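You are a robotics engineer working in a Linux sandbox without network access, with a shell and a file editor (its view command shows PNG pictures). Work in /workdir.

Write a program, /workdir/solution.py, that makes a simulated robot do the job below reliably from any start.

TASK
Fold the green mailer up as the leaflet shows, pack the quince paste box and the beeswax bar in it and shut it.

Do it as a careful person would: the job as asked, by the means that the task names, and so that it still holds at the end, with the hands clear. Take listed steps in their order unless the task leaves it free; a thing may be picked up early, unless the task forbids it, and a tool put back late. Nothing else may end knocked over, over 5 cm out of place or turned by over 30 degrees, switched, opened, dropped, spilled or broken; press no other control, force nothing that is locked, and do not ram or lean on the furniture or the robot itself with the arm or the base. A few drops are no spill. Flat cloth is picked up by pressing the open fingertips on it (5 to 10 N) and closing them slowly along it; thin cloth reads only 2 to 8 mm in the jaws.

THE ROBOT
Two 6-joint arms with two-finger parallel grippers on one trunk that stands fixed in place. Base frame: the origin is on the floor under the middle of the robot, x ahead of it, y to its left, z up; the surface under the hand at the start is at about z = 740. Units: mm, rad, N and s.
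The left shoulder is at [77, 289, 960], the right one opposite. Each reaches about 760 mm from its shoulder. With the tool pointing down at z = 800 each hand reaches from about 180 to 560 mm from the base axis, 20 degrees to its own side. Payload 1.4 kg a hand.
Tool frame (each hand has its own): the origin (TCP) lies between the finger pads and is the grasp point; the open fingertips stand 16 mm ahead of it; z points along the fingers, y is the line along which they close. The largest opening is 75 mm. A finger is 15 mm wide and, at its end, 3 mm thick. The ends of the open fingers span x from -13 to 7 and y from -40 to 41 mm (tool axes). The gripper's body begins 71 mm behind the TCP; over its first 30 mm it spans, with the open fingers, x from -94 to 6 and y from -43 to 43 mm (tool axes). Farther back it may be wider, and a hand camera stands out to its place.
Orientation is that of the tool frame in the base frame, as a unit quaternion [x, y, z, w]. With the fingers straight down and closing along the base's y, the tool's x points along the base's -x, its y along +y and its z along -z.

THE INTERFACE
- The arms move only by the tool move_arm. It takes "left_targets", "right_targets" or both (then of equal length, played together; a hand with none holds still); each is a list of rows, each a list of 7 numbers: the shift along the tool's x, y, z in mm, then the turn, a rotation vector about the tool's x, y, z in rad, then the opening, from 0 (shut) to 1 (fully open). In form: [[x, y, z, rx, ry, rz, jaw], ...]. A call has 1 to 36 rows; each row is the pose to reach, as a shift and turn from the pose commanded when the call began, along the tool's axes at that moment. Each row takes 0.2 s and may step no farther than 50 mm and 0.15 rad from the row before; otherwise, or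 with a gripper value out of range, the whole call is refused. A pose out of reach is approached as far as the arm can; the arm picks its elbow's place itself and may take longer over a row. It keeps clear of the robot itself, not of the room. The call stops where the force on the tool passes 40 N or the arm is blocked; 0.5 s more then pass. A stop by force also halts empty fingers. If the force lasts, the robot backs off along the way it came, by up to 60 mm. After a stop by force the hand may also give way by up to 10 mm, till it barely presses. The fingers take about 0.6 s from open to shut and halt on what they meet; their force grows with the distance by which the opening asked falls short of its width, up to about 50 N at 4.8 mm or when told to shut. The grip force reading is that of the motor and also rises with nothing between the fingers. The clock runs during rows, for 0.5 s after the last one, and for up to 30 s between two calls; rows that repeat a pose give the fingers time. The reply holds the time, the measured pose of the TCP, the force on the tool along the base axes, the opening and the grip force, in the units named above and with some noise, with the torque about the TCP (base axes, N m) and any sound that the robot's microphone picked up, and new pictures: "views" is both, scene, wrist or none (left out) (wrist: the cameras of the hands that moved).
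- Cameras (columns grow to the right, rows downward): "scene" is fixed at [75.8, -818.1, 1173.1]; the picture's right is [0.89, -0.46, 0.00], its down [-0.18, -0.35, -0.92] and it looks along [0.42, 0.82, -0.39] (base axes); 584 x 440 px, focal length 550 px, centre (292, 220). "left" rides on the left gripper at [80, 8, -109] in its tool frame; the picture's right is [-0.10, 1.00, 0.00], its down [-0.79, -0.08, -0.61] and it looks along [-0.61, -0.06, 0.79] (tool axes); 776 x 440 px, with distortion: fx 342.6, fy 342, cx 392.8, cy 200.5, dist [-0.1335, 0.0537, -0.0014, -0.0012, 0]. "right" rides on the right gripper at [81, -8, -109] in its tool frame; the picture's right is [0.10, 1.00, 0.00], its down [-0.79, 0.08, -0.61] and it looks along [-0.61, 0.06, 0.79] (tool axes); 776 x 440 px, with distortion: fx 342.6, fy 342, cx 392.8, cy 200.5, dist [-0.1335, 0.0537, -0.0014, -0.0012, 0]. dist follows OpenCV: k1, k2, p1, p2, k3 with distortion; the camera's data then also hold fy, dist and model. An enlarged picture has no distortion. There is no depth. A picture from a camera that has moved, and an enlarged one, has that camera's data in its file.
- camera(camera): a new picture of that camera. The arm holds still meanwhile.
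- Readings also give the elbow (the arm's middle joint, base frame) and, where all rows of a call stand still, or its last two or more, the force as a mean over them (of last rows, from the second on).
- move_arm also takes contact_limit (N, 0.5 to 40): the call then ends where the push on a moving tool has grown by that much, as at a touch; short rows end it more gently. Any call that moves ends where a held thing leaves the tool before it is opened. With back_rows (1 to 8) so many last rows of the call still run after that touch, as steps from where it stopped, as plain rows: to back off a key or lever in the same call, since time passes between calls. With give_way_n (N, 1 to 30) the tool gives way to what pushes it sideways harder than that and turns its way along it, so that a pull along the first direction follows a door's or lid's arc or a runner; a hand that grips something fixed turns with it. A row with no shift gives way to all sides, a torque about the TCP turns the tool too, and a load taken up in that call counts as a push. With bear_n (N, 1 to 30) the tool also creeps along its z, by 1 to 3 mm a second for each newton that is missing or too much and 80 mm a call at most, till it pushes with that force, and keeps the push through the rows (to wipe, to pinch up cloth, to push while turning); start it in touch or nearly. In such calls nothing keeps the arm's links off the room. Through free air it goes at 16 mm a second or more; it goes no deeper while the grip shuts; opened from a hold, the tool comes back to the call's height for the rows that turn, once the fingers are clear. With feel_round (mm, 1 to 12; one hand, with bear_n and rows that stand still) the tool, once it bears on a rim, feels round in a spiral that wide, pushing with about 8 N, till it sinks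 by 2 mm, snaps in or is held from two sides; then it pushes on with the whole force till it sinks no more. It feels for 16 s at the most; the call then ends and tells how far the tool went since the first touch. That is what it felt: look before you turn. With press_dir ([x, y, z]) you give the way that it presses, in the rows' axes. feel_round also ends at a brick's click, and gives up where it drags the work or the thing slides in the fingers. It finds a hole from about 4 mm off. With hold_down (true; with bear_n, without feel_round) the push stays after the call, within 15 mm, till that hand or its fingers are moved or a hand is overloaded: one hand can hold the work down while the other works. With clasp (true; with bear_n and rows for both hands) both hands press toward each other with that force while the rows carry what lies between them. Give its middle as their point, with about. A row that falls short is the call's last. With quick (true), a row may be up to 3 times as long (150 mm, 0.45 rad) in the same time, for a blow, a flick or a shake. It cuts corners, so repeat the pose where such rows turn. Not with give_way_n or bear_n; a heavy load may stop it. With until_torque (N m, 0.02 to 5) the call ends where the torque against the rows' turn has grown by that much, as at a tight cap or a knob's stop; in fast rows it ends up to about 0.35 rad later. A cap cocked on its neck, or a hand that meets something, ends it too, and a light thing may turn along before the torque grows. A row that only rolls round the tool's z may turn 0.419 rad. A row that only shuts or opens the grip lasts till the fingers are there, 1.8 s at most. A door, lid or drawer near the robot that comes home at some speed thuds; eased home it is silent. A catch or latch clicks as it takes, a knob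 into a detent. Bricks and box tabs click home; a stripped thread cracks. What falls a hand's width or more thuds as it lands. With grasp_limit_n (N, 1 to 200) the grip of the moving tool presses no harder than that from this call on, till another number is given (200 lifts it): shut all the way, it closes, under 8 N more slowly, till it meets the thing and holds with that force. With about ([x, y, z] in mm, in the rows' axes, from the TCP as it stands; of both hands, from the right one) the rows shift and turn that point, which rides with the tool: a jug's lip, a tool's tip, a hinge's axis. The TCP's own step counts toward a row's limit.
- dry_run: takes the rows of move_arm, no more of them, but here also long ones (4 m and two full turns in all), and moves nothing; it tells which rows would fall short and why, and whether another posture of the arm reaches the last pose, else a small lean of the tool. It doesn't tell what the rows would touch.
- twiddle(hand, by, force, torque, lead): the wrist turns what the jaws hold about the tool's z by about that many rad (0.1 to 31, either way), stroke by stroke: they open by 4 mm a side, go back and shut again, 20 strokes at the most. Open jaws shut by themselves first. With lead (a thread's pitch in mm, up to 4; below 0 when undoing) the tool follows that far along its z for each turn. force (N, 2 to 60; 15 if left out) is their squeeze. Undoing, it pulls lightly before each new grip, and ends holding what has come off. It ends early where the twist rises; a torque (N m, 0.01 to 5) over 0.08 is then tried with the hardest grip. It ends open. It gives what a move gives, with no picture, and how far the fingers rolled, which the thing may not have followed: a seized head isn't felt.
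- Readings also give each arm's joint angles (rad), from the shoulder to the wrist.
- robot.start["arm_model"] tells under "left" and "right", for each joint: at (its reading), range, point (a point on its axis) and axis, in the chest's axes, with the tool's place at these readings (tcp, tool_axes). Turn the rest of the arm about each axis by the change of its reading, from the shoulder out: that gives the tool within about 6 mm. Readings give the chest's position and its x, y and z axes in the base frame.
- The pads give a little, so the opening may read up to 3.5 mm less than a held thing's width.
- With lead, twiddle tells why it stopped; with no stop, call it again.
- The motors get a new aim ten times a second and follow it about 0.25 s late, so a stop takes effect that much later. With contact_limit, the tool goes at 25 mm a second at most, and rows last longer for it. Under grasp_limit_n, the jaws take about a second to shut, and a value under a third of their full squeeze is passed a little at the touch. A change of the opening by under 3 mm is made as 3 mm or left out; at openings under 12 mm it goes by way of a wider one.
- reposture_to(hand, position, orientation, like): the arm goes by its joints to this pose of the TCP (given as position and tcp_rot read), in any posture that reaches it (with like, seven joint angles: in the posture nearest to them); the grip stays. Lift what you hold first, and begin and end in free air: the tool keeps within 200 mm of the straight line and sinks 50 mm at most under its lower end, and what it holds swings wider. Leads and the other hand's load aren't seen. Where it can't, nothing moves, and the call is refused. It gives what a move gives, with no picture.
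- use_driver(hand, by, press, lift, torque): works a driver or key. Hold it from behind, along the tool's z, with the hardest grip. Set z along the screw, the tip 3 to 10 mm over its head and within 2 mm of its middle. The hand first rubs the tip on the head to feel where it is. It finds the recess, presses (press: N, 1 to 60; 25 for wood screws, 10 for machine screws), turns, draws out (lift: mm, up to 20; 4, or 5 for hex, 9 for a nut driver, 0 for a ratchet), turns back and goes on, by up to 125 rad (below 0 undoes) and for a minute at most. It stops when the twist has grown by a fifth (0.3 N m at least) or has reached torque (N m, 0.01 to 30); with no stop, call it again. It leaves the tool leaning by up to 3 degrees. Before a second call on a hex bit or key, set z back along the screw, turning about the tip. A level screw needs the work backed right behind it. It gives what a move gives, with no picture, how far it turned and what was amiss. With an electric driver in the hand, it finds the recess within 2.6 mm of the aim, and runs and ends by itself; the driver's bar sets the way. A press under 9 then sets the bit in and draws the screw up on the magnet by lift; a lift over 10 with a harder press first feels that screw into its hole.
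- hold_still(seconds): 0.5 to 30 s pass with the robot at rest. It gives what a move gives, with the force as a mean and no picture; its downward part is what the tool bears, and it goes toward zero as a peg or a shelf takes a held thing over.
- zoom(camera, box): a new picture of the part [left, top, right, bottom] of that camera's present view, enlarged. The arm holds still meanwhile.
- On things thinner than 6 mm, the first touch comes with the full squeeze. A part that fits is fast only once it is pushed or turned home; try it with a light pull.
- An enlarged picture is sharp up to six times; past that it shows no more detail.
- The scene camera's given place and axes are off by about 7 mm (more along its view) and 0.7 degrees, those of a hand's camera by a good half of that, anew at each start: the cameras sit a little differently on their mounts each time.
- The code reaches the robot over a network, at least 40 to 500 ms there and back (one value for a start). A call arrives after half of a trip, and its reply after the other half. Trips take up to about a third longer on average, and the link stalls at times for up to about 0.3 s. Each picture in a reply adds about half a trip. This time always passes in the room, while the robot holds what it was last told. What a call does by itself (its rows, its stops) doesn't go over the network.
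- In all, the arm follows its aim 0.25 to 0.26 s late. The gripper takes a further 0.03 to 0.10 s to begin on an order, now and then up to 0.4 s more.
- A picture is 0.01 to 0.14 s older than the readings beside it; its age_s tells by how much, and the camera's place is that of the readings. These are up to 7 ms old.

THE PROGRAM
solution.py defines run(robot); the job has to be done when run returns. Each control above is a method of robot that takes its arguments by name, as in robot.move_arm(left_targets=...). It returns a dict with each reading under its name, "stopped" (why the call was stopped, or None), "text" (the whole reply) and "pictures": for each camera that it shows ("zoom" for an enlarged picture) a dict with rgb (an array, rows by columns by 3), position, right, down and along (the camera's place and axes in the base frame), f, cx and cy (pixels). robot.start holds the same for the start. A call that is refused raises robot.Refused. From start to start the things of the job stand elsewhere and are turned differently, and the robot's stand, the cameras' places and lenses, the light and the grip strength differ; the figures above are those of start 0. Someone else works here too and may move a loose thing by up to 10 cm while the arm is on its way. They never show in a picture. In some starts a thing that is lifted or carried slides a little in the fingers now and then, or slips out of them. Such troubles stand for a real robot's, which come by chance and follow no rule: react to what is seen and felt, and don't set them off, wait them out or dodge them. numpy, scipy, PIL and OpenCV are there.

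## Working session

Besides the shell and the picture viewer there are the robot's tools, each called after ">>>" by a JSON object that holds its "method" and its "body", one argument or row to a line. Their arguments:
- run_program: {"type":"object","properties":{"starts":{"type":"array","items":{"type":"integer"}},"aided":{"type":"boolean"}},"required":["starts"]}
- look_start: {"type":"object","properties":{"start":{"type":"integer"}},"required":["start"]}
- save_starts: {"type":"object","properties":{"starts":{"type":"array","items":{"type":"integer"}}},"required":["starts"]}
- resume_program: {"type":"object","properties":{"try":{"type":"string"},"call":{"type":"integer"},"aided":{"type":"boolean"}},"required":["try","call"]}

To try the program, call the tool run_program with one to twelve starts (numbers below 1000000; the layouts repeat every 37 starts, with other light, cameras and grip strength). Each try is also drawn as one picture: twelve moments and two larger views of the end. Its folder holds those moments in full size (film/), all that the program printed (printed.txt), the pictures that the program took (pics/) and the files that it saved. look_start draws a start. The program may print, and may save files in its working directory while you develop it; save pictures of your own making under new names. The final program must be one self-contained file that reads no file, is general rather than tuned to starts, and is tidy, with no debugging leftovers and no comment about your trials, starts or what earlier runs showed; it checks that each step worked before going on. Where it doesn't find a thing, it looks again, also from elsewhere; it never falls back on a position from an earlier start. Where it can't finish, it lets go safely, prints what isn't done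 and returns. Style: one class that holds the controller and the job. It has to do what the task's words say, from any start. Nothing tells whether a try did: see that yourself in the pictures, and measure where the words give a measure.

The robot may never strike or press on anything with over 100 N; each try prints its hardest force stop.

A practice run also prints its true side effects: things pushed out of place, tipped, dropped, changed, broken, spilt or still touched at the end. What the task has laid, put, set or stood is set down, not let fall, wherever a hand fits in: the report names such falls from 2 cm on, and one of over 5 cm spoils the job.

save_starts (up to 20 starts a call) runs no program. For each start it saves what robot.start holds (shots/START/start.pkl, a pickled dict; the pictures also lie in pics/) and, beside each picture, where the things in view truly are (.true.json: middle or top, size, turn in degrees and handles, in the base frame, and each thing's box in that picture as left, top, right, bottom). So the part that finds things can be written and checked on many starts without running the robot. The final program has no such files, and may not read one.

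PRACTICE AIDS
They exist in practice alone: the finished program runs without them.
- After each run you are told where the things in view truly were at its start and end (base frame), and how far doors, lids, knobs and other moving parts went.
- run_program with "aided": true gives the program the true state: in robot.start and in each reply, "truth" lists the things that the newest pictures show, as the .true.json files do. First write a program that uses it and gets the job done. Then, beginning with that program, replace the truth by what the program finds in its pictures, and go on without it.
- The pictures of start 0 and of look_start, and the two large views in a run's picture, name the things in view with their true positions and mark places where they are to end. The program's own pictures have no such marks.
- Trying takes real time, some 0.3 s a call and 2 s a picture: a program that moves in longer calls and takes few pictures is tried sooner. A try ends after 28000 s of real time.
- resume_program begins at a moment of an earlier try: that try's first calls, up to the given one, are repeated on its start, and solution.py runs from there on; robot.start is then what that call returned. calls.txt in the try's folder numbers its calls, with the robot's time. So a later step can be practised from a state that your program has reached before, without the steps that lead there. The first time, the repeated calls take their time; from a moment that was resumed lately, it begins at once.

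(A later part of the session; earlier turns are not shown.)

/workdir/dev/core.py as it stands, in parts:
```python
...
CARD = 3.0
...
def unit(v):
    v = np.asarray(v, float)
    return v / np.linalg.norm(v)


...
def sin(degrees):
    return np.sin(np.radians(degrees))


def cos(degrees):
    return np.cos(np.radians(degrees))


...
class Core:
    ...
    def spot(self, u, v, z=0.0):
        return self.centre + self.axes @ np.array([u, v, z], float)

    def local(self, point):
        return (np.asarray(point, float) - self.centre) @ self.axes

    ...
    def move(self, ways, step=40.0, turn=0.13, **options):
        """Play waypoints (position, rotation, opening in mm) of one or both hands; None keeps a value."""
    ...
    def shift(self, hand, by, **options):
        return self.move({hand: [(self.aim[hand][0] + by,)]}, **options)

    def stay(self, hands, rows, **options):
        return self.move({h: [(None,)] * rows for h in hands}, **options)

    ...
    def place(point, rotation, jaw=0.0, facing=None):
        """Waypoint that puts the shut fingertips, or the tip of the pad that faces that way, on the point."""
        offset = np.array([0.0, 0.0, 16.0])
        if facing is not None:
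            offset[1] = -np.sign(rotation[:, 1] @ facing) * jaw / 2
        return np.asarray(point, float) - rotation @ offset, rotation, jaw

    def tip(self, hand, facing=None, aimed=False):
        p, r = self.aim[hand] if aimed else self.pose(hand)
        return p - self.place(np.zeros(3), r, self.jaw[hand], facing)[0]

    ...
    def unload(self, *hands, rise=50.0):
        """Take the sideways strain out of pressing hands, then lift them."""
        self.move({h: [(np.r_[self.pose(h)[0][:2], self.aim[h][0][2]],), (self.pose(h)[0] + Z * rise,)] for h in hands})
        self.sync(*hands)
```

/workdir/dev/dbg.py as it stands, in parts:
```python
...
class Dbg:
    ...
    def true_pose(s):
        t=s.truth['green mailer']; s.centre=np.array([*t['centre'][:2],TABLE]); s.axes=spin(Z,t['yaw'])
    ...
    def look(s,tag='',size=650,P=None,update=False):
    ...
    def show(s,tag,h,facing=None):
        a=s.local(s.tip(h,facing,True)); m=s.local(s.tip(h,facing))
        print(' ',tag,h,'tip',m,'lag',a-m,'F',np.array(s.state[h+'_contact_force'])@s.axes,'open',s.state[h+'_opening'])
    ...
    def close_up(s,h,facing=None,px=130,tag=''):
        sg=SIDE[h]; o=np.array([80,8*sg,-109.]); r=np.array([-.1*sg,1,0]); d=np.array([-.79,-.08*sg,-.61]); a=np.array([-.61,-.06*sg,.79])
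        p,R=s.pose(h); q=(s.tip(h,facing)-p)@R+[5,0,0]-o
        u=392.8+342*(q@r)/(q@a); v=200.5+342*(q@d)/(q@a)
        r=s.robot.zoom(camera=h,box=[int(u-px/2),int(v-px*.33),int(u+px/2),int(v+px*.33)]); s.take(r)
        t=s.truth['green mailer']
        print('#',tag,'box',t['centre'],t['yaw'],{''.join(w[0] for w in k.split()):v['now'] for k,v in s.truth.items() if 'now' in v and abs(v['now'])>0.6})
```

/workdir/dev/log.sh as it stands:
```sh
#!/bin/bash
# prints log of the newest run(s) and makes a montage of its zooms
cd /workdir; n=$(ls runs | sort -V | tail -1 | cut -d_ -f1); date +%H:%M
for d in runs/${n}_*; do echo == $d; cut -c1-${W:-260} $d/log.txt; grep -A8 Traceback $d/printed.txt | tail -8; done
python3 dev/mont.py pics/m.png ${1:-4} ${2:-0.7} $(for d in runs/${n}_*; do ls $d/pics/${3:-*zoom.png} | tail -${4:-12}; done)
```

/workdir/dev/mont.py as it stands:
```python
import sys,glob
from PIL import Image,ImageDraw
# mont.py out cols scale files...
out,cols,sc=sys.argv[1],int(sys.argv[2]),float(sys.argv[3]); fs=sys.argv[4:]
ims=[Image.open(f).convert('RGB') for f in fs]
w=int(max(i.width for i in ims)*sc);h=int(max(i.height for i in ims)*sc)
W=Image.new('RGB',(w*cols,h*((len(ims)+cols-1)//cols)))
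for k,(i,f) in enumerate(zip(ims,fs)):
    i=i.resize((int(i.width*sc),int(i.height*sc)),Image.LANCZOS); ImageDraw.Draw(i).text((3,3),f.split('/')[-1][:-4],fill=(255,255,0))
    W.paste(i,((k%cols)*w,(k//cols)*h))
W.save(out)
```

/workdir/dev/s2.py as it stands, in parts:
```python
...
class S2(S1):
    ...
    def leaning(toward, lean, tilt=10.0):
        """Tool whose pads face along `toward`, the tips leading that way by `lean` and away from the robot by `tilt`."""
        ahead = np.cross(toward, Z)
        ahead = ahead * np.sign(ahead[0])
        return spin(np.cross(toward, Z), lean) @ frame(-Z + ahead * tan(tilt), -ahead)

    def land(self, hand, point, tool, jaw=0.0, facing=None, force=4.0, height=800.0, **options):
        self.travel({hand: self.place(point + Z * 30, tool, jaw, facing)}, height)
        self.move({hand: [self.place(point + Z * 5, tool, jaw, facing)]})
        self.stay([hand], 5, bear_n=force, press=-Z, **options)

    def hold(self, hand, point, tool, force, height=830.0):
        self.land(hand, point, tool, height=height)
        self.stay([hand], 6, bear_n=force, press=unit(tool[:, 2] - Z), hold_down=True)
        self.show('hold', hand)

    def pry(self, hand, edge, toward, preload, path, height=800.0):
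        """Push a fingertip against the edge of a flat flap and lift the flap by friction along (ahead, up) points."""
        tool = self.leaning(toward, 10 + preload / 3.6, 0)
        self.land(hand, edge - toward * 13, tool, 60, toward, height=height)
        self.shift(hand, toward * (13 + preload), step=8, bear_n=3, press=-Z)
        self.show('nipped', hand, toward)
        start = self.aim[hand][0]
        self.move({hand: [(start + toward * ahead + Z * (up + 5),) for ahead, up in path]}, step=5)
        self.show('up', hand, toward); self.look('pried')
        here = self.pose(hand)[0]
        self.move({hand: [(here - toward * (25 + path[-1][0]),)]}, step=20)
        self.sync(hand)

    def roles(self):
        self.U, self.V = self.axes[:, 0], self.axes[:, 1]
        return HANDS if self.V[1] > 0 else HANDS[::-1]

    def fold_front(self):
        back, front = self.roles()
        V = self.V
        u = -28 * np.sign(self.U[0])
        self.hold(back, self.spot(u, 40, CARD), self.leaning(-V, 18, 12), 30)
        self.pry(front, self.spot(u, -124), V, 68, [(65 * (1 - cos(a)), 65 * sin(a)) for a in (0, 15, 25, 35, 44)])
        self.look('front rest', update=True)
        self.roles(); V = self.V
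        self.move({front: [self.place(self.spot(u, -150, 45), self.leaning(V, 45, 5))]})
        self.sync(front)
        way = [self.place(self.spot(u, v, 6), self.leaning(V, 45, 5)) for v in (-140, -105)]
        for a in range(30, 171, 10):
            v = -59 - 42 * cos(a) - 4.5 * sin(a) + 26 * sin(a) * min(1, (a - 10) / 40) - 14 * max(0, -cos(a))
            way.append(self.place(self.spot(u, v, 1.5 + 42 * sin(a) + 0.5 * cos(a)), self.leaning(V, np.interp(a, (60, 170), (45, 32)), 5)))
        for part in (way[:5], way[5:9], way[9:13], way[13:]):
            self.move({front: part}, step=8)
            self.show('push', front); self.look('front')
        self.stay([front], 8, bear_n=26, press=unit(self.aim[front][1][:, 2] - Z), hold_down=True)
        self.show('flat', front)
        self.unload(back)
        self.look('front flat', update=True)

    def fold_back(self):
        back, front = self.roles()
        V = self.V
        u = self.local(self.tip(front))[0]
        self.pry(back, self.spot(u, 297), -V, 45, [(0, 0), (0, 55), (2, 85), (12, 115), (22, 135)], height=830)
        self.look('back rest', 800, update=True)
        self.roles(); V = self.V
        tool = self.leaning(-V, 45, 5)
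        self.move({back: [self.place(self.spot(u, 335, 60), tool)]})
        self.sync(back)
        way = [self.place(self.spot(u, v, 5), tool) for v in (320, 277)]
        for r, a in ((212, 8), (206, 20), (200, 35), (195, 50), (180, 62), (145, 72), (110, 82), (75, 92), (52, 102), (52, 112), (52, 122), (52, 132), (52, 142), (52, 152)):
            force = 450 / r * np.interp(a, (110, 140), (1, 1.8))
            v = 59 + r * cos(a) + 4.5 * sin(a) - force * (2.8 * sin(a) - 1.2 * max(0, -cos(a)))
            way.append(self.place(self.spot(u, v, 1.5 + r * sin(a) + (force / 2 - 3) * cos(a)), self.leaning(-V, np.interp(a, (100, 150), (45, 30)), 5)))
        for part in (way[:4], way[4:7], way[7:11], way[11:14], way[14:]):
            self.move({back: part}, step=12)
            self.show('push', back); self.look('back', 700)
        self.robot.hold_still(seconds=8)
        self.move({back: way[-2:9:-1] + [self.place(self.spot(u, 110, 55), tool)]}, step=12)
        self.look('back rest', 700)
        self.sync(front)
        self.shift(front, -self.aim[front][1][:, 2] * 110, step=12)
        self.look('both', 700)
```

View /workdir/pics/m.png

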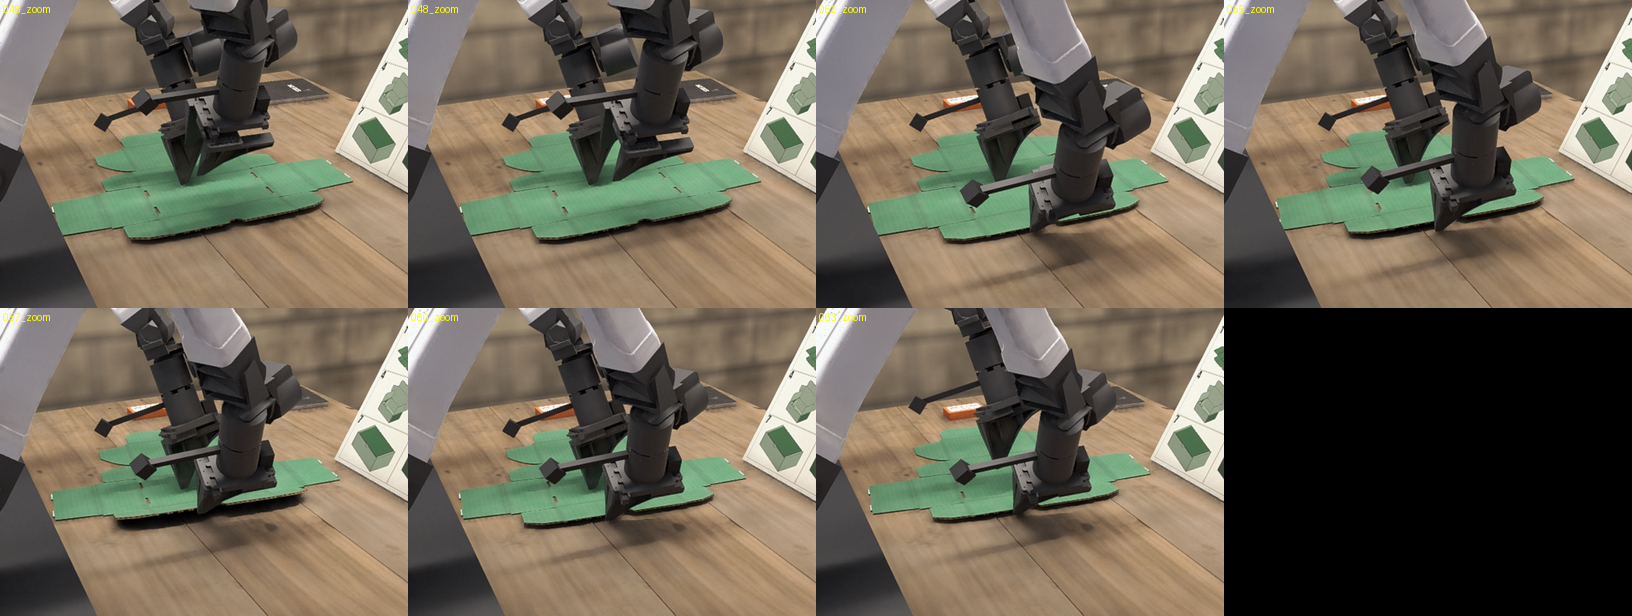

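```bash
cd /workdir && python3 - <<'E'
import re
s=open('dev/s2.py').read()
a=s.index("    def fold_front(self):"); b=s.index("    def fold_back(self):")
s=s[:a]+'''    def fold_front(self):
        back, front = self.roles()
        V = self.V
        u = -28 * np.sign(self.U[0])
        self.hold(back, self.spot(u, 25, CARD), self.leaning(-V, 20, 12), 30)
        self.pry(front, self.spot(u, -124), V, 66, [(0, 0), (0, 24), (3, 30)])
        self.look('front rest', update=True)
        self.roles(); V = self.V
        self.land(front, self.spot(u, -139), self.leaning(V, 45, 5), 38, V, height=770)
        self.shift(front, V * 42, step=8, bear_n=3, press=-Z)
        self.show('under', front, V); self.close_up(front, V)
        way = []
        for a in range(10, 171, 10):
            v = -59 - 40 * cos(a) + 24 * sin(a) * min(1, a / 70) - 12 * max(0, -cos(a))
            z = 1.5 + np.interp(a, (20, 70), (60, 42)) * sin(a) + 10 * cos(a) * min(1, a / 30)
            way.append(self.place(self.spot(u, v, max(z, 6)), self.leaning(V, np.interp(a, (60, 170), (45, 36)), 5), 38, V))
        for part in (way[:3], way[3:6], way[6:10], way[10:]):
            self.move({front: part}, step=8)
            self.show('push', front, V); self.look('front')
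        self.stay([front], 8, bear_n=26, press=unit(self.aim[front][1][:, 2] - Z), hold_down=True)
        self.show('flat', front, V)
        self.unload(back)
        self.look('front flat', update=True)

'''+s[b:]
s=s.replace("u = self.local(self.tip(front))[0]","u = self.local(self.tip(front, V))[0]")
open('dev/s2.py','w').write(s)
E
```

```text
(no output)
```

>>> {"method": "resume_program", "body": {
  "try": "024_start0",
  "call": 26,
  "aided": true
}}

```text
start 0: the program ran to its end; ended at 72 s after 28 calls; force stops 1, the hardest at 40 N; side effects: farm box front is still touched; picture: runs/029_start0/film.png
truly, at the start (base frame, mm): green mailer middle [433.0, -103.0, 741.0], turned -14.0 degrees; quince paste box middle [486.0, 309.0, 749.0], turned 53.0 degrees; green mailer inside top [434.0, -99.0, 743.0], turned -14.0 degrees; beeswax bar middle [346.0, -350.0, 749.0], turned -18.0 degrees; green mailer left lid wing middle [371.0, 101.0, 741.0], turned to 0.0 degrees (shut 90.0, open 0.0); green mailer left back ear middle [338.0, 14.0, 741.0], turned to 0.0 degrees (shut 90.0, open 0.0); green mailer left front ear middle [293.0, -161.0, 741.0], turned to -0.0 degrees (shut 90.0, open 0.0); green mailer left outer wall middle [306.0, -71.0, 741.0], turned to -0.0 degrees (shut 90.0, open 0.0); green mailer lid middle [478.0, 73.0, 741.0], turned to -0.0 degrees (shut 90.0, open 0.0); green mailer left wall top middle [272.0, -62.0, 741.0], turned to 0.0 degrees (shut 90.0, open 0.0); green mailer left inner wall middle [237.0, -53.0, 741.0], turned to 0.0 degrees (shut 90.0, open 0.0); green mailer back wall middle [456.0, -14.0, 741.0], turned to -0.0 degrees (shut 90.0, open 0.0); green mailer front wall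 middle [411.0, -192.0, 741.0], turned to 0.0 degrees (shut 90.0, open 0.0); green mailer tuck flap middle [499.0, 156.0, 741.0], turned to -0.0 degrees (shut 90.0, open 0.0); green mailer right lid wing middle [586.0, 45.0, 741.0], turned to 0.0 degrees (shut 90.0, open 0.0); green mailer right front ear middle [528.0, -221.0, 741.0], turned to -0.0 degrees (shut 90.0, open 0.0)
truly, at the end (base frame, mm): green mailer middle [437.0, 47.0, 744.0], turned -6.0 degrees; quince paste box middle [488.0, 462.0, 749.0], turned 0.0 degrees; green mailer inside top [438.0, 51.0, 746.0], turned -6.0 degrees; beeswax bar middle [491.0, -454.0, 749.0], turned 1.0 degrees; green mailer front wall middle [428.0, -38.0, 764.0], turned to 29.9 degrees (shut 90.0, open 0.0); green mailer left front ear middle [308.0, -25.0, 763.0], turned to 0.1 degrees (shut 90.0, open 0.0); green mailer left outer wall middle [307.0, 61.0, 744.0], turned to -0.2 degrees (shut 90.0, open 0.0); green mailer back wall middle [447.0, 139.0, 742.0], turned to 1.6 degrees (shut 90.0, open 0.0); green mailer left wall top middle [271.0, 65.0, 744.0], turned to -0.1 degrees (shut 90.0, open 0.0); green mailer right front ear middle [549.0, -50.0, 763.0], turned to 0.3 degrees (shut 90.0, open 0.0); green mailer left back ear middle [326.0, 150.0, 742.0], turned to 0.3 degrees (shut 90.0, open 0.0); green mailer right outer wall middle [568.0, 34.0, 744.0], turned to -0.2 degrees (shut 90.0, open 0.0); green mailer left inner wall middle [236.0, 69.0, 744.0], turned to -0.0 degrees (shut 90.0, open 0.0); green mailer right back ear middle [567.0, 124.0, 742.0], turned to 0.3 degrees (shut 90.0, open 0.0); green mailer right wall top middle [603.0, 30.0, 744.0], turned to -0.0 degrees (shut 90.0, open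 0.0); green mailer lid middle [456.0, 228.0, 742.0], turned to 0.5 degrees (shut 90.0, open 0.0)
truly, parts that move: green mailer left lid wing turns from 90 (shut) to 0 (open) degrees: 0 at the start, 0 to 0.4 on the way, 0.4 at the end; green mailer left back ear turns from 90 (shut) to 0 (open) degrees: 0 at the start, 0 to 0.3 on the way, 0.3 at the end; green mailer left front ear turns from 90 (shut) to 0 (open) degrees: -0 at the start, -0 to 0.2 on the way, 0.1 at the end; green mailer left outer wall turns from 90 (shut) to 0 (open) degrees: -0 at the start, -0.2 to 0.2 on the way, -0.2 at the end; green mailer lid turns from 90 (shut) to 0 (open) degrees: -0 at the start, -0 to 0.5 on the way, 0.5 at the end; green mailer left wall top turns from 90 (shut) to 0 (open) degrees: 0 at the start, -0.1 to 0 on the way, -0.1 at the end; green mailer left inner wall turns from 90 (shut) to 0 (open) degrees: 0 at the start, 0 to 0 on the way, -0 at the end; green mailer back wall turns from 90 (shut) to 0 (open) degrees: -0 at the start, -0.1 to 1.6 on the way, 1.6 at the end
```

```bash
cd /workdir && bash dev/log.sh 4 0.7 '*zoom.png' 16
```

```text
16:57
== runs/029_start0
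  hold left tip [-29.   21.9   0.6] lag [1.  3.1 7.4] F [-4.5 11.1 29. ] open 0.0
  nipped right tip [ -30.2 -111.6    1.9] lag [ 2.2 53.6  3.1] F [  2.7 -19.6   7.4] open 61.6
  up right tip [ -29.5 -106.3   30.9] lag [ 1.5 51.3  9.1] F [  1.6 -14.7   0.4] open 61.4
# pried t None box [428.0, -7.0, 741.0] -5.0 0 {'fw': 26}
# front rest t None box [428.0, -7.0, 741.0] -5.0 0 {'fw': 6}
  !! 58.7 ['stopped in row 3 (right hand): the force on the tool passed its limit at 40 N (the readings are from after the stop); the commanded pose is now the measured one']
  under right tip [ -29.4 -132.4    4.7] lag [0. 0. 0.] F [ 1.4 -0.7  0.7] open 38.0
#  box [428.0, -8.0, 741.0] -5.0 {'fw': 6.5}
  push right tip [ -30.3 -101.8   25.1] lag [ 2.3 13.3 13.3] F [-1.3 -6.8 -4.5] open 38.5
# front t None box [428.0, -8.0, 742.0] -5.0 1 {'fw': 27, 'bw': 1}
  push right tip [-30.3 -73.4  35.8] lag [ 2.3 12.2 10.2] F [-1.5 -6.4 -1. ] open 38.3
# front t None box [429.0, -2.0, 742.0] -5.0 0 {'fw': 50}
  push right tip [-30.9 -52.5  25.2] lag [ 2.9 22.  16. ] F [ 3.2 -8.3 -0.8] open 38.7
# front t None box [430.0, 4.0, 742.0] -5.0 0 {'fw': 57}
  push right tip [-32.7 -37.5   5.3] lag [ 4.7 10.2  0.7] F [-1.2 -9.5 11.3] open 38.2
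# front t None box [431.0, 9.0, 742.0] -5.0 0 {'fw': 54}
  flat right tip [-33.9 -36.5   3.6] lag [5.9 9.3 2.4] F [ -1.1 -17.7  23.8] open 38.2
# front flat t None box [437.0, 47.0, 744.0] -6.0 2 {'fw': 30, 'bw': 2}
```

View /workdir/pics/m.png

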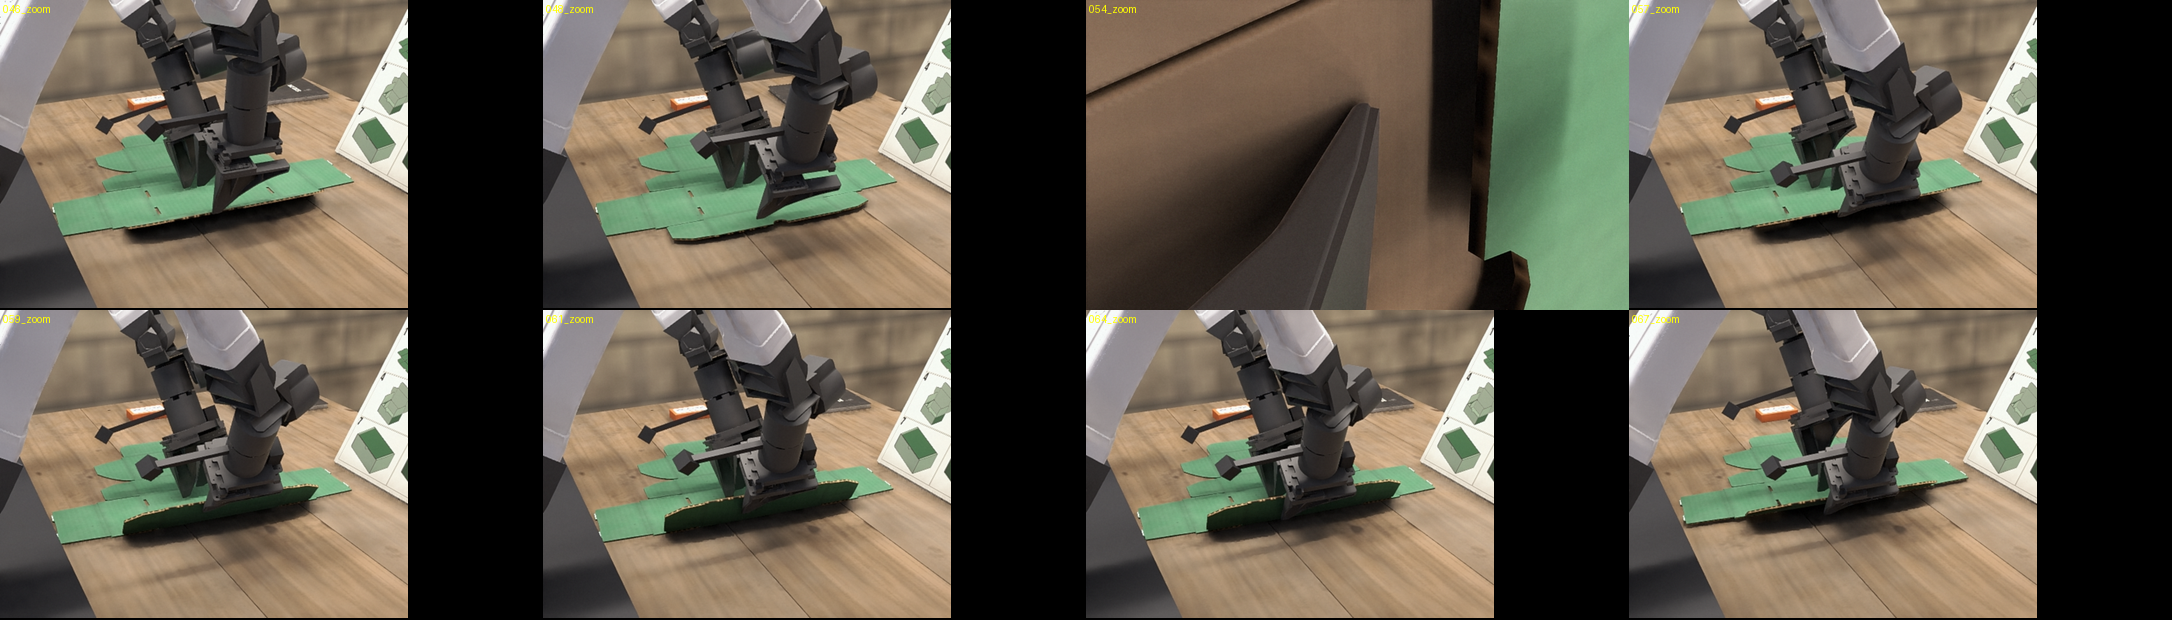

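```bash
cd /workdir && python3 - <<'E'
s=open('dev/s2.py').read()
a=s.index("    def fold_front(self):")
s=s[:a]+'''    def trace(self, hand, path, holder=None, facing=None, limit=40.0, step=12.0):
        """Lead a fingertip through (point, tool) pairs, making up for the arm's give and the holder's."""
        origin = self.tip(holder) if holder else None
        for point, tool in path:
            lag = 1.1 * (self.tip(hand, facing, aimed=True) - self.tip(hand, facing))
            lag *= min(1, limit / np.linalg.norm(lag))
            drift = (self.tip(holder) - origin) * (1, 1, 0) if holder else 0
            self.move({hand: [self.place(point + drift + lag, tool, self.jaw[hand], facing)]}, step=step)
            print('    want', self.local(point + drift), end=''); self.show('', hand, facing)

    def fold_front(self):
        back, front = self.roles()
        V = self.V
        u = -28 * np.sign(self.U[0])
        self.hold(back, self.spot(u, 25, CARD), self.leaning(-V, 20, 12), 30)
        self.pry(front, self.spot(u, -124), V, 66, [(0, 0), (0, 24), (3, 30)])
        self.look('front rest', update=True)
        self.roles(); V = self.V
        self.land(front, self.spot(u, -137), self.leaning(V, 30, 5), 38, V, height=770)
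        floor = self.local(self.tip(front, V))[2]
        self.shift(front, V * 40, step=8, bear_n=3, press=-Z)
        self.show('under', front, V); self.close_up(front, V)
        self.shift(front, Z * 10)
        path = []
        for a in (14, 28, 42, 56, 72, 90, 108, 126, 144, 162):
            r = np.interp(a, (14, 42, 72), (60, 56, 47))
            path.append((self.spot(u, -59 - r * cos(a) - 2 * sin(a), floor + r * sin(a) - 3 * min(0, cos(a))),
                         self.leaning(V, np.interp(a, (14, 42, 90, 162), (36, 45, 28, 36)), 5)))
        self.trace(front, path[:5], back, V); self.look('front')
        self.trace(front, path[5:], back, V); self.look('front')
        self.stay([front], 8, bear_n=26, press=unit(self.aim[front][1][:, 2] - Z), hold_down=True)
        self.show('flat', front, V)
        self.unload(back)
        self.look('front flat', update=True)
'''
open('dev/s2.py','w').write(s)
E
cat > solution.py <<'E'
import sys
sys.path.insert(0,'/workdir/dev')
from dbg import *
from s2 import *
class J(Dbg,S2): pass
def run(robot):
    j=J(robot); j.true_pose()
    j.fold_front()
E
```

```text
(no output)
```

>>> {"method": "resume_program", "body": {
  "try": "024_start0",
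  "call": 26,
  "aided": true
}}

```text
start 0: the program ran to its end; ended at 73 s after 33 calls; force stops 1, the hardest at 40 N; side effects: farm box is still touched; picture: runs/030_start0/film.png
truly, at the start (base frame, mm): green mailer middle [433.0, -103.0, 741.0], turned -14.0 degrees; quince paste box middle [486.0, 309.0, 749.0], turned 53.0 degrees; green mailer inside top [434.0, -99.0, 743.0], turned -14.0 degrees; beeswax bar middle [346.0, -350.0, 749.0], turned -18.0 degrees; green mailer left lid wing middle [371.0, 101.0, 741.0], turned to 0.0 degrees (shut 90.0, open 0.0); green mailer left back ear middle [338.0, 14.0, 741.0], turned to 0.0 degrees (shut 90.0, open 0.0); green mailer left front ear middle [293.0, -161.0, 741.0], turned to -0.0 degrees (shut 90.0, open 0.0); green mailer left outer wall middle [306.0, -71.0, 741.0], turned to -0.0 degrees (shut 90.0, open 0.0); green mailer lid middle [478.0, 73.0, 741.0], turned to -0.0 degrees (shut 90.0, open 0.0); green mailer left wall top middle [272.0, -62.0, 741.0], turned to 0.0 degrees (shut 90.0, open 0.0); green mailer left inner wall middle [237.0, -53.0, 741.0], turned to 0.0 degrees (shut 90.0, open 0.0); green mailer back wall middle [456.0, -14.0, 741.0], turned to -0.0 degrees (shut 90.0, open 0.0); green mailer front wall middle [411.0, -192.0, 741.0], turned to 0.0 degrees (shut 90.0, open 0.0); green mailer tuck flap middle [499.0, 156.0, 741.0], turned to -0.0 degrees (shut 90.0, open 0.0); green mailer right lid wing middle [586.0, 45.0, 741.0], turned to 0.0 degrees (shut 90.0, open 0.0); green mailer right front ear middle [528.0, -221.0, 741.0], turned to -0.0 degrees (shut 90.0, open 0.0)
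truly, at the end (base frame, mm): green mailer middle [430.0, 4.0, 741.0], turned -5.0 degrees; quince paste box middle [488.0, 462.0, 749.0], turned 0.0 degrees; green mailer inside top [430.0, 8.0, 743.0], turned -5.0 degrees; beeswax bar middle [491.0, -454.0, 749.0], turned 1.0 degrees; green mailer front wall middle [423.0, -87.0, 745.0], turned to 6.3 degrees (shut 90.0, open 0.0); green mailer back wall middle [437.0, 96.0, 742.0], turned to 0.0 degrees (shut 90.0, open 0.0); green mailer left outer wall middle [300.0, 15.0, 742.0], turned to 0.1 degrees (shut 90.0, open 0.0); green mailer left back ear middle [316.0, 104.0, 742.0], turned to 0.3 degrees (shut 90.0, open 0.0); green mailer left front ear middle [302.0, -76.0, 745.0], turned to 0.1 degrees (shut 90.0, open 0.0); green mailer left wall top middle [264.0, 18.0, 742.0], turned to -0.0 degrees (shut 90.0, open 0.0); green mailer right outer wall middle [561.0, -6.0, 742.0], turned to 0.4 degrees (shut 90.0, open 0.0); green mailer right front ear middle [544.0, -95.0, 745.0], turned to 0.3 degrees (shut 90.0, open 0.0); green mailer lid middle [445.0, 185.0, 742.0], turned to -0.0 degrees (shut 90.0, open 0.0); green mailer left inner wall middle [229.0, 20.0, 742.0], turned to 0.0 degrees (shut 90.0, open 0.0); green mailer right back ear middle [558.0, 84.0, 742.0], turned to 0.3 degrees (shut 90.0, open 0.0); green mailer left lid wing middle [334.0, 195.0, 742.0], turned to 0.4 degrees (shut 90.0, open 0.0)
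truly, parts that move: green mailer left lid wing turns from 90 (shut) to 0 (open) degrees: 0 at the start, 0 to 0.4 on the way, 0.4 at the end; green mailer left back ear turns from 90 (shut) to 0 (open) degrees: 0 at the start, 0 to 0.3 on the way, 0.3 at the end; green mailer left front ear turns from 90 (shut) to 0 (open) degrees: -0 at the start, -0 to 0.2 on the way, 0.1 at the end; green mailer left outer wall turns from 90 (shut) to 0 (open) degrees: -0 at the start, -0 to 0.1 on the way, 0.1 at the end; green mailer lid turns from 90 (shut) to 0 (open) degrees: -0 at the start, -0 to 0.1 on the way, -0 at the end; green mailer left wall top turns from 90 (shut) to 0 (open) degrees: 0 at the start, 0 to 0 on the way, -0 at the end; green mailer left inner wall turns from 90 (shut) to 0 (open) degrees: 0 at the start, 0 to 0 on the way, 0 at the end; green mailer back wall turns from 90 (shut) to 0 (open) degrees: -0 at the start, -0.1 to -0 on the way, 0 at the end
```

```bash
cd /workdir && bash dev/log.sh 3 0.7 '*zoom.png' 6
```

```text
17:03
== runs/030_start0
  hold left tip [-29.3  22.2   0.4] lag [1.3 2.8 7.6] F [-3.5 10.9 30. ] open 0.0
  nipped right tip [ -31.9 -111.4    1.6] lag [ 3.9 53.4  3.4] F [ -0.2 -20.7   9.1] open 61.6
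  up right tip [ -31.2 -106.2   30.8] lag [ 3.2 51.2  9.2] F [  1.6 -14.7   0.2] open 61.4
# pried t None box [428.0, -7.0, 741.0] -5.0 0 {'fw': 25}
# front rest t None box [428.0, -7.0, 741.0] -5.0 0 {'fw': 6}
  !! 58.6 ['stopped in row 5 (right hand): the force on the tool passed its limit at 40 N (the readings are from after the stop); the commanded pose is now the measured one']
  under right tip [ -28.4 -129.3    4. ] lag [0. 0. 0.] F [1.9 1.1 1.3] open 38.0
#  box [428.0, -7.0, 741.0] -5.0 {'fw': 6.3}
    want [ -28.  -117.7   17.6]   right tip [ -26.8 -119.6   19.8] lag [-0.2  2.7  0.7] F [-0.3  0.4  0.9] open 38.0
    want [ -28.  -111.1   30.4]   right tip [ -29.9 -110.5   27.9] lag [1.8 2.3 3.2] F [ 3.   1.  -0.9] open 38.0
    want [ -28.  -102.    40.6]   right tip [ -27.4 -102.6   41.6] lag [1.3 3.2 2.5] F [ 3.4  1.3 -2.4] open 38.0
    want [-28.  -89.7  46.1]   right tip [-28.3 -87.8  46.7] lag [1.8 1.6 2.1] F [-0.9 -0.2 -1.1] open 38.0
    want [-27.9 -75.5  47.8]   right tip [-26.6 -75.   49. ] lag [0.7 1.2 1.1] F [-3.  -1.   0.3] open 38.0
# front t None box [428.0, -7.0, 741.0] -5.0 0 {'fw': 6}
    want [-28.  -61.   50.1]   right tip [-27.5 -59.7  51.8] lag [ 0.3  0.1 -0.5] F [-3.6 -2.3  0.3] open 38.0
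    want [-28.  -46.5  48.8]   right tip [-27.5 -49.3  47.6] lag [-0.2  2.9  0.6] F [-0.8 -1.1  1.2] open 38.0
    want [-28.  -33.1  42.9]   right tip [-30.8 -32.6  41.9] lag [2.6 2.7 1.7] F [-1.6 -1.5  1.6] open 38.0
    want [-28.  -22.3  33.2]   right tip [-26.6 -21.4  34.3] lag [1.5 2.1 0.7] F [0.2 0.5 1.9] open 38.0
    want [-28.  -15.1  20.5]   right tip [-27.5 -15.5  20.4] lag [1.1 2.8 0.8] F [-0.6 -0.9  2.3] open 38.0
# front t None box [428.0, -8.0, 741.0] -5.0 0 {'fw': 6}
  flat right tip [-30.   -6.6   6. ] lag [ 3.6 -6.1 15.3] F [ -1. -14.  25.] open 37.6
# front flat t None box [430.0, 4.0, 741.0] -5.0 0 {'fw': 6}
```

View /workdir/pics/m.png

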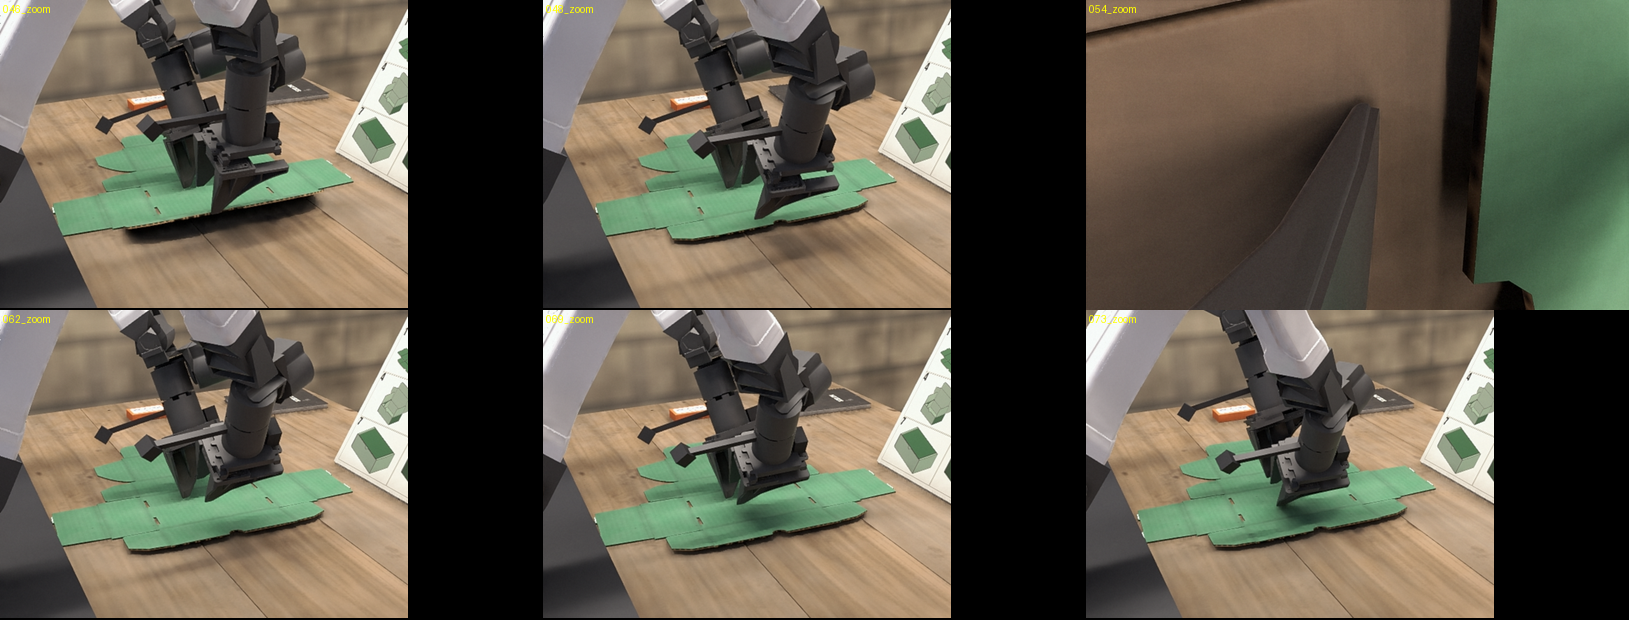

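```bash
cd /workdir && python3 - <<'E'
s=open('dev/s2.py').read()
s=s.replace('''        tool = self.leaning(toward, 10 + preload / 3.6, 0)
        self.land(hand, edge - toward * 13, tool, 60, toward, height=height)
        self.shift(hand, toward * (13 + preload), step=8, bear_n=3, press=-Z)
''','''        self.land(hand, edge - toward * 11, self.leaning(toward, 10, 0), 60, toward, height=height)
        start = self.tip(hand, toward, aimed=True)
        way = [self.place(start + toward * (11 + preload) * t, self.leaning(toward, 10 + preload / 3.6 * t, 0), 60, toward)
               for t in np.linspace(0.1, 1, 10) ** 1.5]
        self.move({hand: way}, step=7, bear_n=3, press=-Z)
''')
s=s.replace("self.shift(front, V * 40, step=8, bear_n=3, press=-Z)","self.shift(front, V * 42, step=3, bear_n=2, press=-Z)")
s=s.replace("self.leaning(V, 30, 5), 38, V, height=770)","self.leaning(V, 32, 0), 38, V, height=770)")
s=s.replace("(36, 45, 28, 36)), 5)","(36, 45, 28, 36)), a / 20)")
open('dev/s2.py','w').write(s)
E
tail -22 runs/030_start0/calls.txt | cut -c1-200
```

```text
38 53.5 s zoom
39 54.7 s move_arm
40 55.5 s move_arm
41 57.1 s move_arm
42 58.6 s move_arm
43 58.7 s zoom
44 59.5 s move_arm
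45 60.5 s move_arm
46 61.5 s move_arm
47 62.5 s move_arm
48 63.5 s move_arm
49 64.6 s move_arm
50 64.7 s zoom
51 65.7 s move_arm
52 66.7 s move_arm
53 67.7 s move_arm
54 68.7 s move_arm
55 69.7 s move_arm
56 69.8 s zoom
57 72.1 s move_arm
58 73.3 s move_arm
59 73.4 s zoom
```

>>> {"method": "resume_program", "body": {
  "try": "024_start0",
  "call": 26,
  "aided": true
}}

```text
start 0: the program ran to its end; ended at 75 s after 33 calls; force stops 2, the hardest at 40 N; side effects: farm box is still touched; picture: runs/031_start0/film.png
truly, at the start (base frame, mm): green mailer middle [433.0, -103.0, 741.0], turned -14.0 degrees; quince paste box middle [486.0, 309.0, 749.0], turned 53.0 degrees; green mailer inside top [434.0, -99.0, 743.0], turned -14.0 degrees; beeswax bar middle [346.0, -350.0, 749.0], turned -18.0 degrees; green mailer left lid wing middle [371.0, 101.0, 741.0], turned to 0.0 degrees (shut 90.0, open 0.0); green mailer left back ear middle [338.0, 14.0, 741.0], turned to 0.0 degrees (shut 90.0, open 0.0); green mailer left front ear middle [293.0, -161.0, 741.0], turned to -0.0 degrees (shut 90.0, open 0.0); green mailer left outer wall middle [306.0, -71.0, 741.0], turned to -0.0 degrees (shut 90.0, open 0.0); green mailer lid middle [478.0, 73.0, 741.0], turned to -0.0 degrees (shut 90.0, open 0.0); green mailer left wall top middle [272.0, -62.0, 741.0], turned to 0.0 degrees (shut 90.0, open 0.0); green mailer left inner wall middle [237.0, -53.0, 741.0], turned to 0.0 degrees (shut 90.0, open 0.0); green mailer back wall middle [456.0, -14.0, 741.0], turned to -0.0 degrees (shut 90.0, open 0.0); green mailer front wall middle [411.0, -192.0, 741.0], turned to 0.0 degrees (shut 90.0, open 0.0); green mailer tuck flap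 middle [499.0, 156.0, 741.0], turned to -0.0 degrees (shut 90.0, open 0.0); green mailer right lid wing middle [586.0, 45.0, 741.0], turned to 0.0 degrees (shut 90.0, open 0.0); green mailer right front ear middle [528.0, -221.0, 741.0], turned to -0.0 degrees (shut 90.0, open 0.0)
truly, at the end (base frame, mm): green mailer middle [430.0, 24.0, 741.0], turned -6.0 degrees; quince paste box middle [488.0, 462.0, 749.0], turned 0.0 degrees; green mailer inside top [431.0, 28.0, 743.0], turned -6.0 degrees; beeswax bar middle [491.0, -454.0, 749.0], turned 1.0 degrees; green mailer front wall middle [421.0, -66.0, 742.0], turned to 0.5 degrees (shut 90.0, open 0.0); green mailer back wall middle [440.0, 116.0, 742.0], turned to 0.0 degrees (shut 90.0, open 0.0); green mailer left outer wall middle [300.0, 38.0, 742.0], turned to 0.1 degrees (shut 90.0, open 0.0); green mailer left front ear middle [300.0, -53.0, 742.0], turned to 0.2 degrees (shut 90.0, open 0.0); green mailer left back ear middle [319.0, 127.0, 742.0], turned to 0.3 degrees (shut 90.0, open 0.0); green mailer left wall top middle [264.0, 42.0, 742.0], turned to -0.1 degrees (shut 90.0, open 0.0); green mailer right outer wall middle [561.0, 11.0, 742.0], turned to 0.0 degrees (shut 90.0, open 0.0); green mailer right front ear middle [541.0, -78.0, 742.0], turned to 0.4 degrees (shut 90.0, open 0.0); green mailer left inner wall middle [229.0, 46.0, 742.0], turned to -0.0 degrees (shut 90.0, open 0.0); green mailer right back ear middle [560.0, 101.0, 742.0], turned to 0.4 degrees (shut 90.0, open 0.0); green mailer lid middle [449.0, 205.0, 742.0], turned to -0.0 degrees (shut 90.0, open 0.0); green mailer left lid wing middle [339.0, 217.0, 742.0], turned to 0.4 degrees (shut 90.0, open 0.0)
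truly, parts that move: green mailer left lid wing turns from 90 (shut) to 0 (open) degrees: 0 at the start, 0 to 0.4 on the way, 0.4 at the end; green mailer left back ear turns from 90 (shut) to 0 (open) degrees: 0 at the start, 0 to 0.3 on the way, 0.3 at the end; green mailer left front ear turns from 90 (shut) to 0 (open) degrees: -0 at the start, -0 to 0.2 on the way, 0.2 at the end; green mailer left outer wall turns from 90 (shut) to 0 (open) degrees: -0 at the start, -0 to 0.6 on the way, 0.1 at the end; green mailer lid turns from 90 (shut) to 0 (open) degrees: -0 at the start, -0 to 0.1 on the way, -0 at the end; green mailer left wall top turns from 90 (shut) to 0 (open) degrees: 0 at the start, -0.1 to 0 on the way, -0.1 at the end; green mailer left inner wall turns from 90 (shut) to 0 (open) degrees: 0 at the start, 0 to 0 on the way, -0 at the end; green mailer back wall turns from 90 (shut) to 0 (open) degrees: -0 at the start, -0.1 to 0.1 on the way, 0 at the end
```

```bash
cd /workdir && bash dev/log.sh 3 0.7 '*zoom.png' 6
```

```text
17:05
== runs/031_start0
  !! 41.9 ['stopped in row 4 (left hand): the force on the tool passed its limit at 40 N (the readings are from after the stop); the commanded pose is now the measured one']
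  hold left tip [-28.2  19.5   4.7] lag [0. 0. 0.] F [0.2 0.4 2.4] open 0.0
  nipped right tip [-31.9 -96.7   3. ] lag [ 3.9 38.7  2. ] F [ 1.6 -9.3  1.8] open 60.8
  up right tip [-26.3 -58.9  43.6] lag [-1.7  3.9 -3.6] F [-0.3 -1.  -1.4] open 59.9
# pried t None box [430.0, 17.0, 741.0] -6.0 0 {}
# front rest t None box [430.0, 17.0, 741.0] -6.0 0 {}
  under right tip [ -29.2 -113.7    3.9] lag [ 1.2 18.7  1.1] F [  0.5 -11.    7.5] open 38.5
#  box [430.0, 18.0, 741.0] -6.0 {}
    want [ -28.  -117.7   17.6]   right tip [ -27.3 -100.8   26.8] lag [-0.2  3.3 -1. ] F [ 3.7  1.5 -1.7] open 38.0
    want [ -28.  -111.2   30.3]   right tip [ -28.7 -108.7   31.1] lag [ 0.5  1.  -1.9] F [ 3.2  1.3 -1.6] open 38.0
    want [ -28.  -102.1   40.6]   right tip [ -27.9 -102.6   39.9] lag [ 0.5  1.7 -1.3] F [ 2.6  0.7 -1.9] open 38.0
    want [-28.  -89.7  46. ]   right tip [-29.3 -88.6  47.7] lag [ 1.8  0.7 -3.1] F [ 0.2 -0.2 -1.9] open 38.0
    want [-28.  -75.5  47.8]   right tip [-27.  -74.7  48. ] lag [ 1.  -0.1 -3.6] F [-0.9 -0.8  0. ] open 38.0
# front t None box [430.0, 18.0, 741.0] -6.0 0 {}
    want [-28.  -61.   50.1]   right tip [-26.9 -60.9  51.2] lag [-0.  -0.2 -5.1] F [-2.9 -2.1 -0.4] open 38.0
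    want [-28.  -46.4  48.7]   right tip [-27.  -48.2  49.2] lag [-1.   1.6 -6. ] F [ 0.1 -0.9  1.5] open 38.0
    want [-28.  -33.   42.9]   right tip [-31.2 -32.3  40.4] lag [ 2.   1.1 -4.2] F [0.3 0.1 1. ] open 38.0
    want [-28.  -22.2  33.2]   right tip [-27.1 -22.6  33.6] lag [ 1.4  1.7 -5. ] F [-1.5 -2.5  1.4] open 38.0
    want [-28.  -14.9  20.5]   right tip [-28.3 -20.4  17.8] lag [ 1.8  7.3 -2.9] F [-0.1 -5.3  2.3] open 37.6
# front t None box [430.0, 18.0, 741.0] -6.0 0 {}
  flat right tip [-29.5 -15.6   8.1] lag [3.  2.6 6.8] F [ -1.4 -19.6  21.8] open 37.4
  !! 75.0 ['stopped in row 2 (right hand): the force on the tool passed its limit at 40 N (the readings are from after the stop) (hand on the other arm); the commanded pose is now the measured one']
# front flat t None box [430.0, 24.0, 741.0] -6.0 0 {}
```

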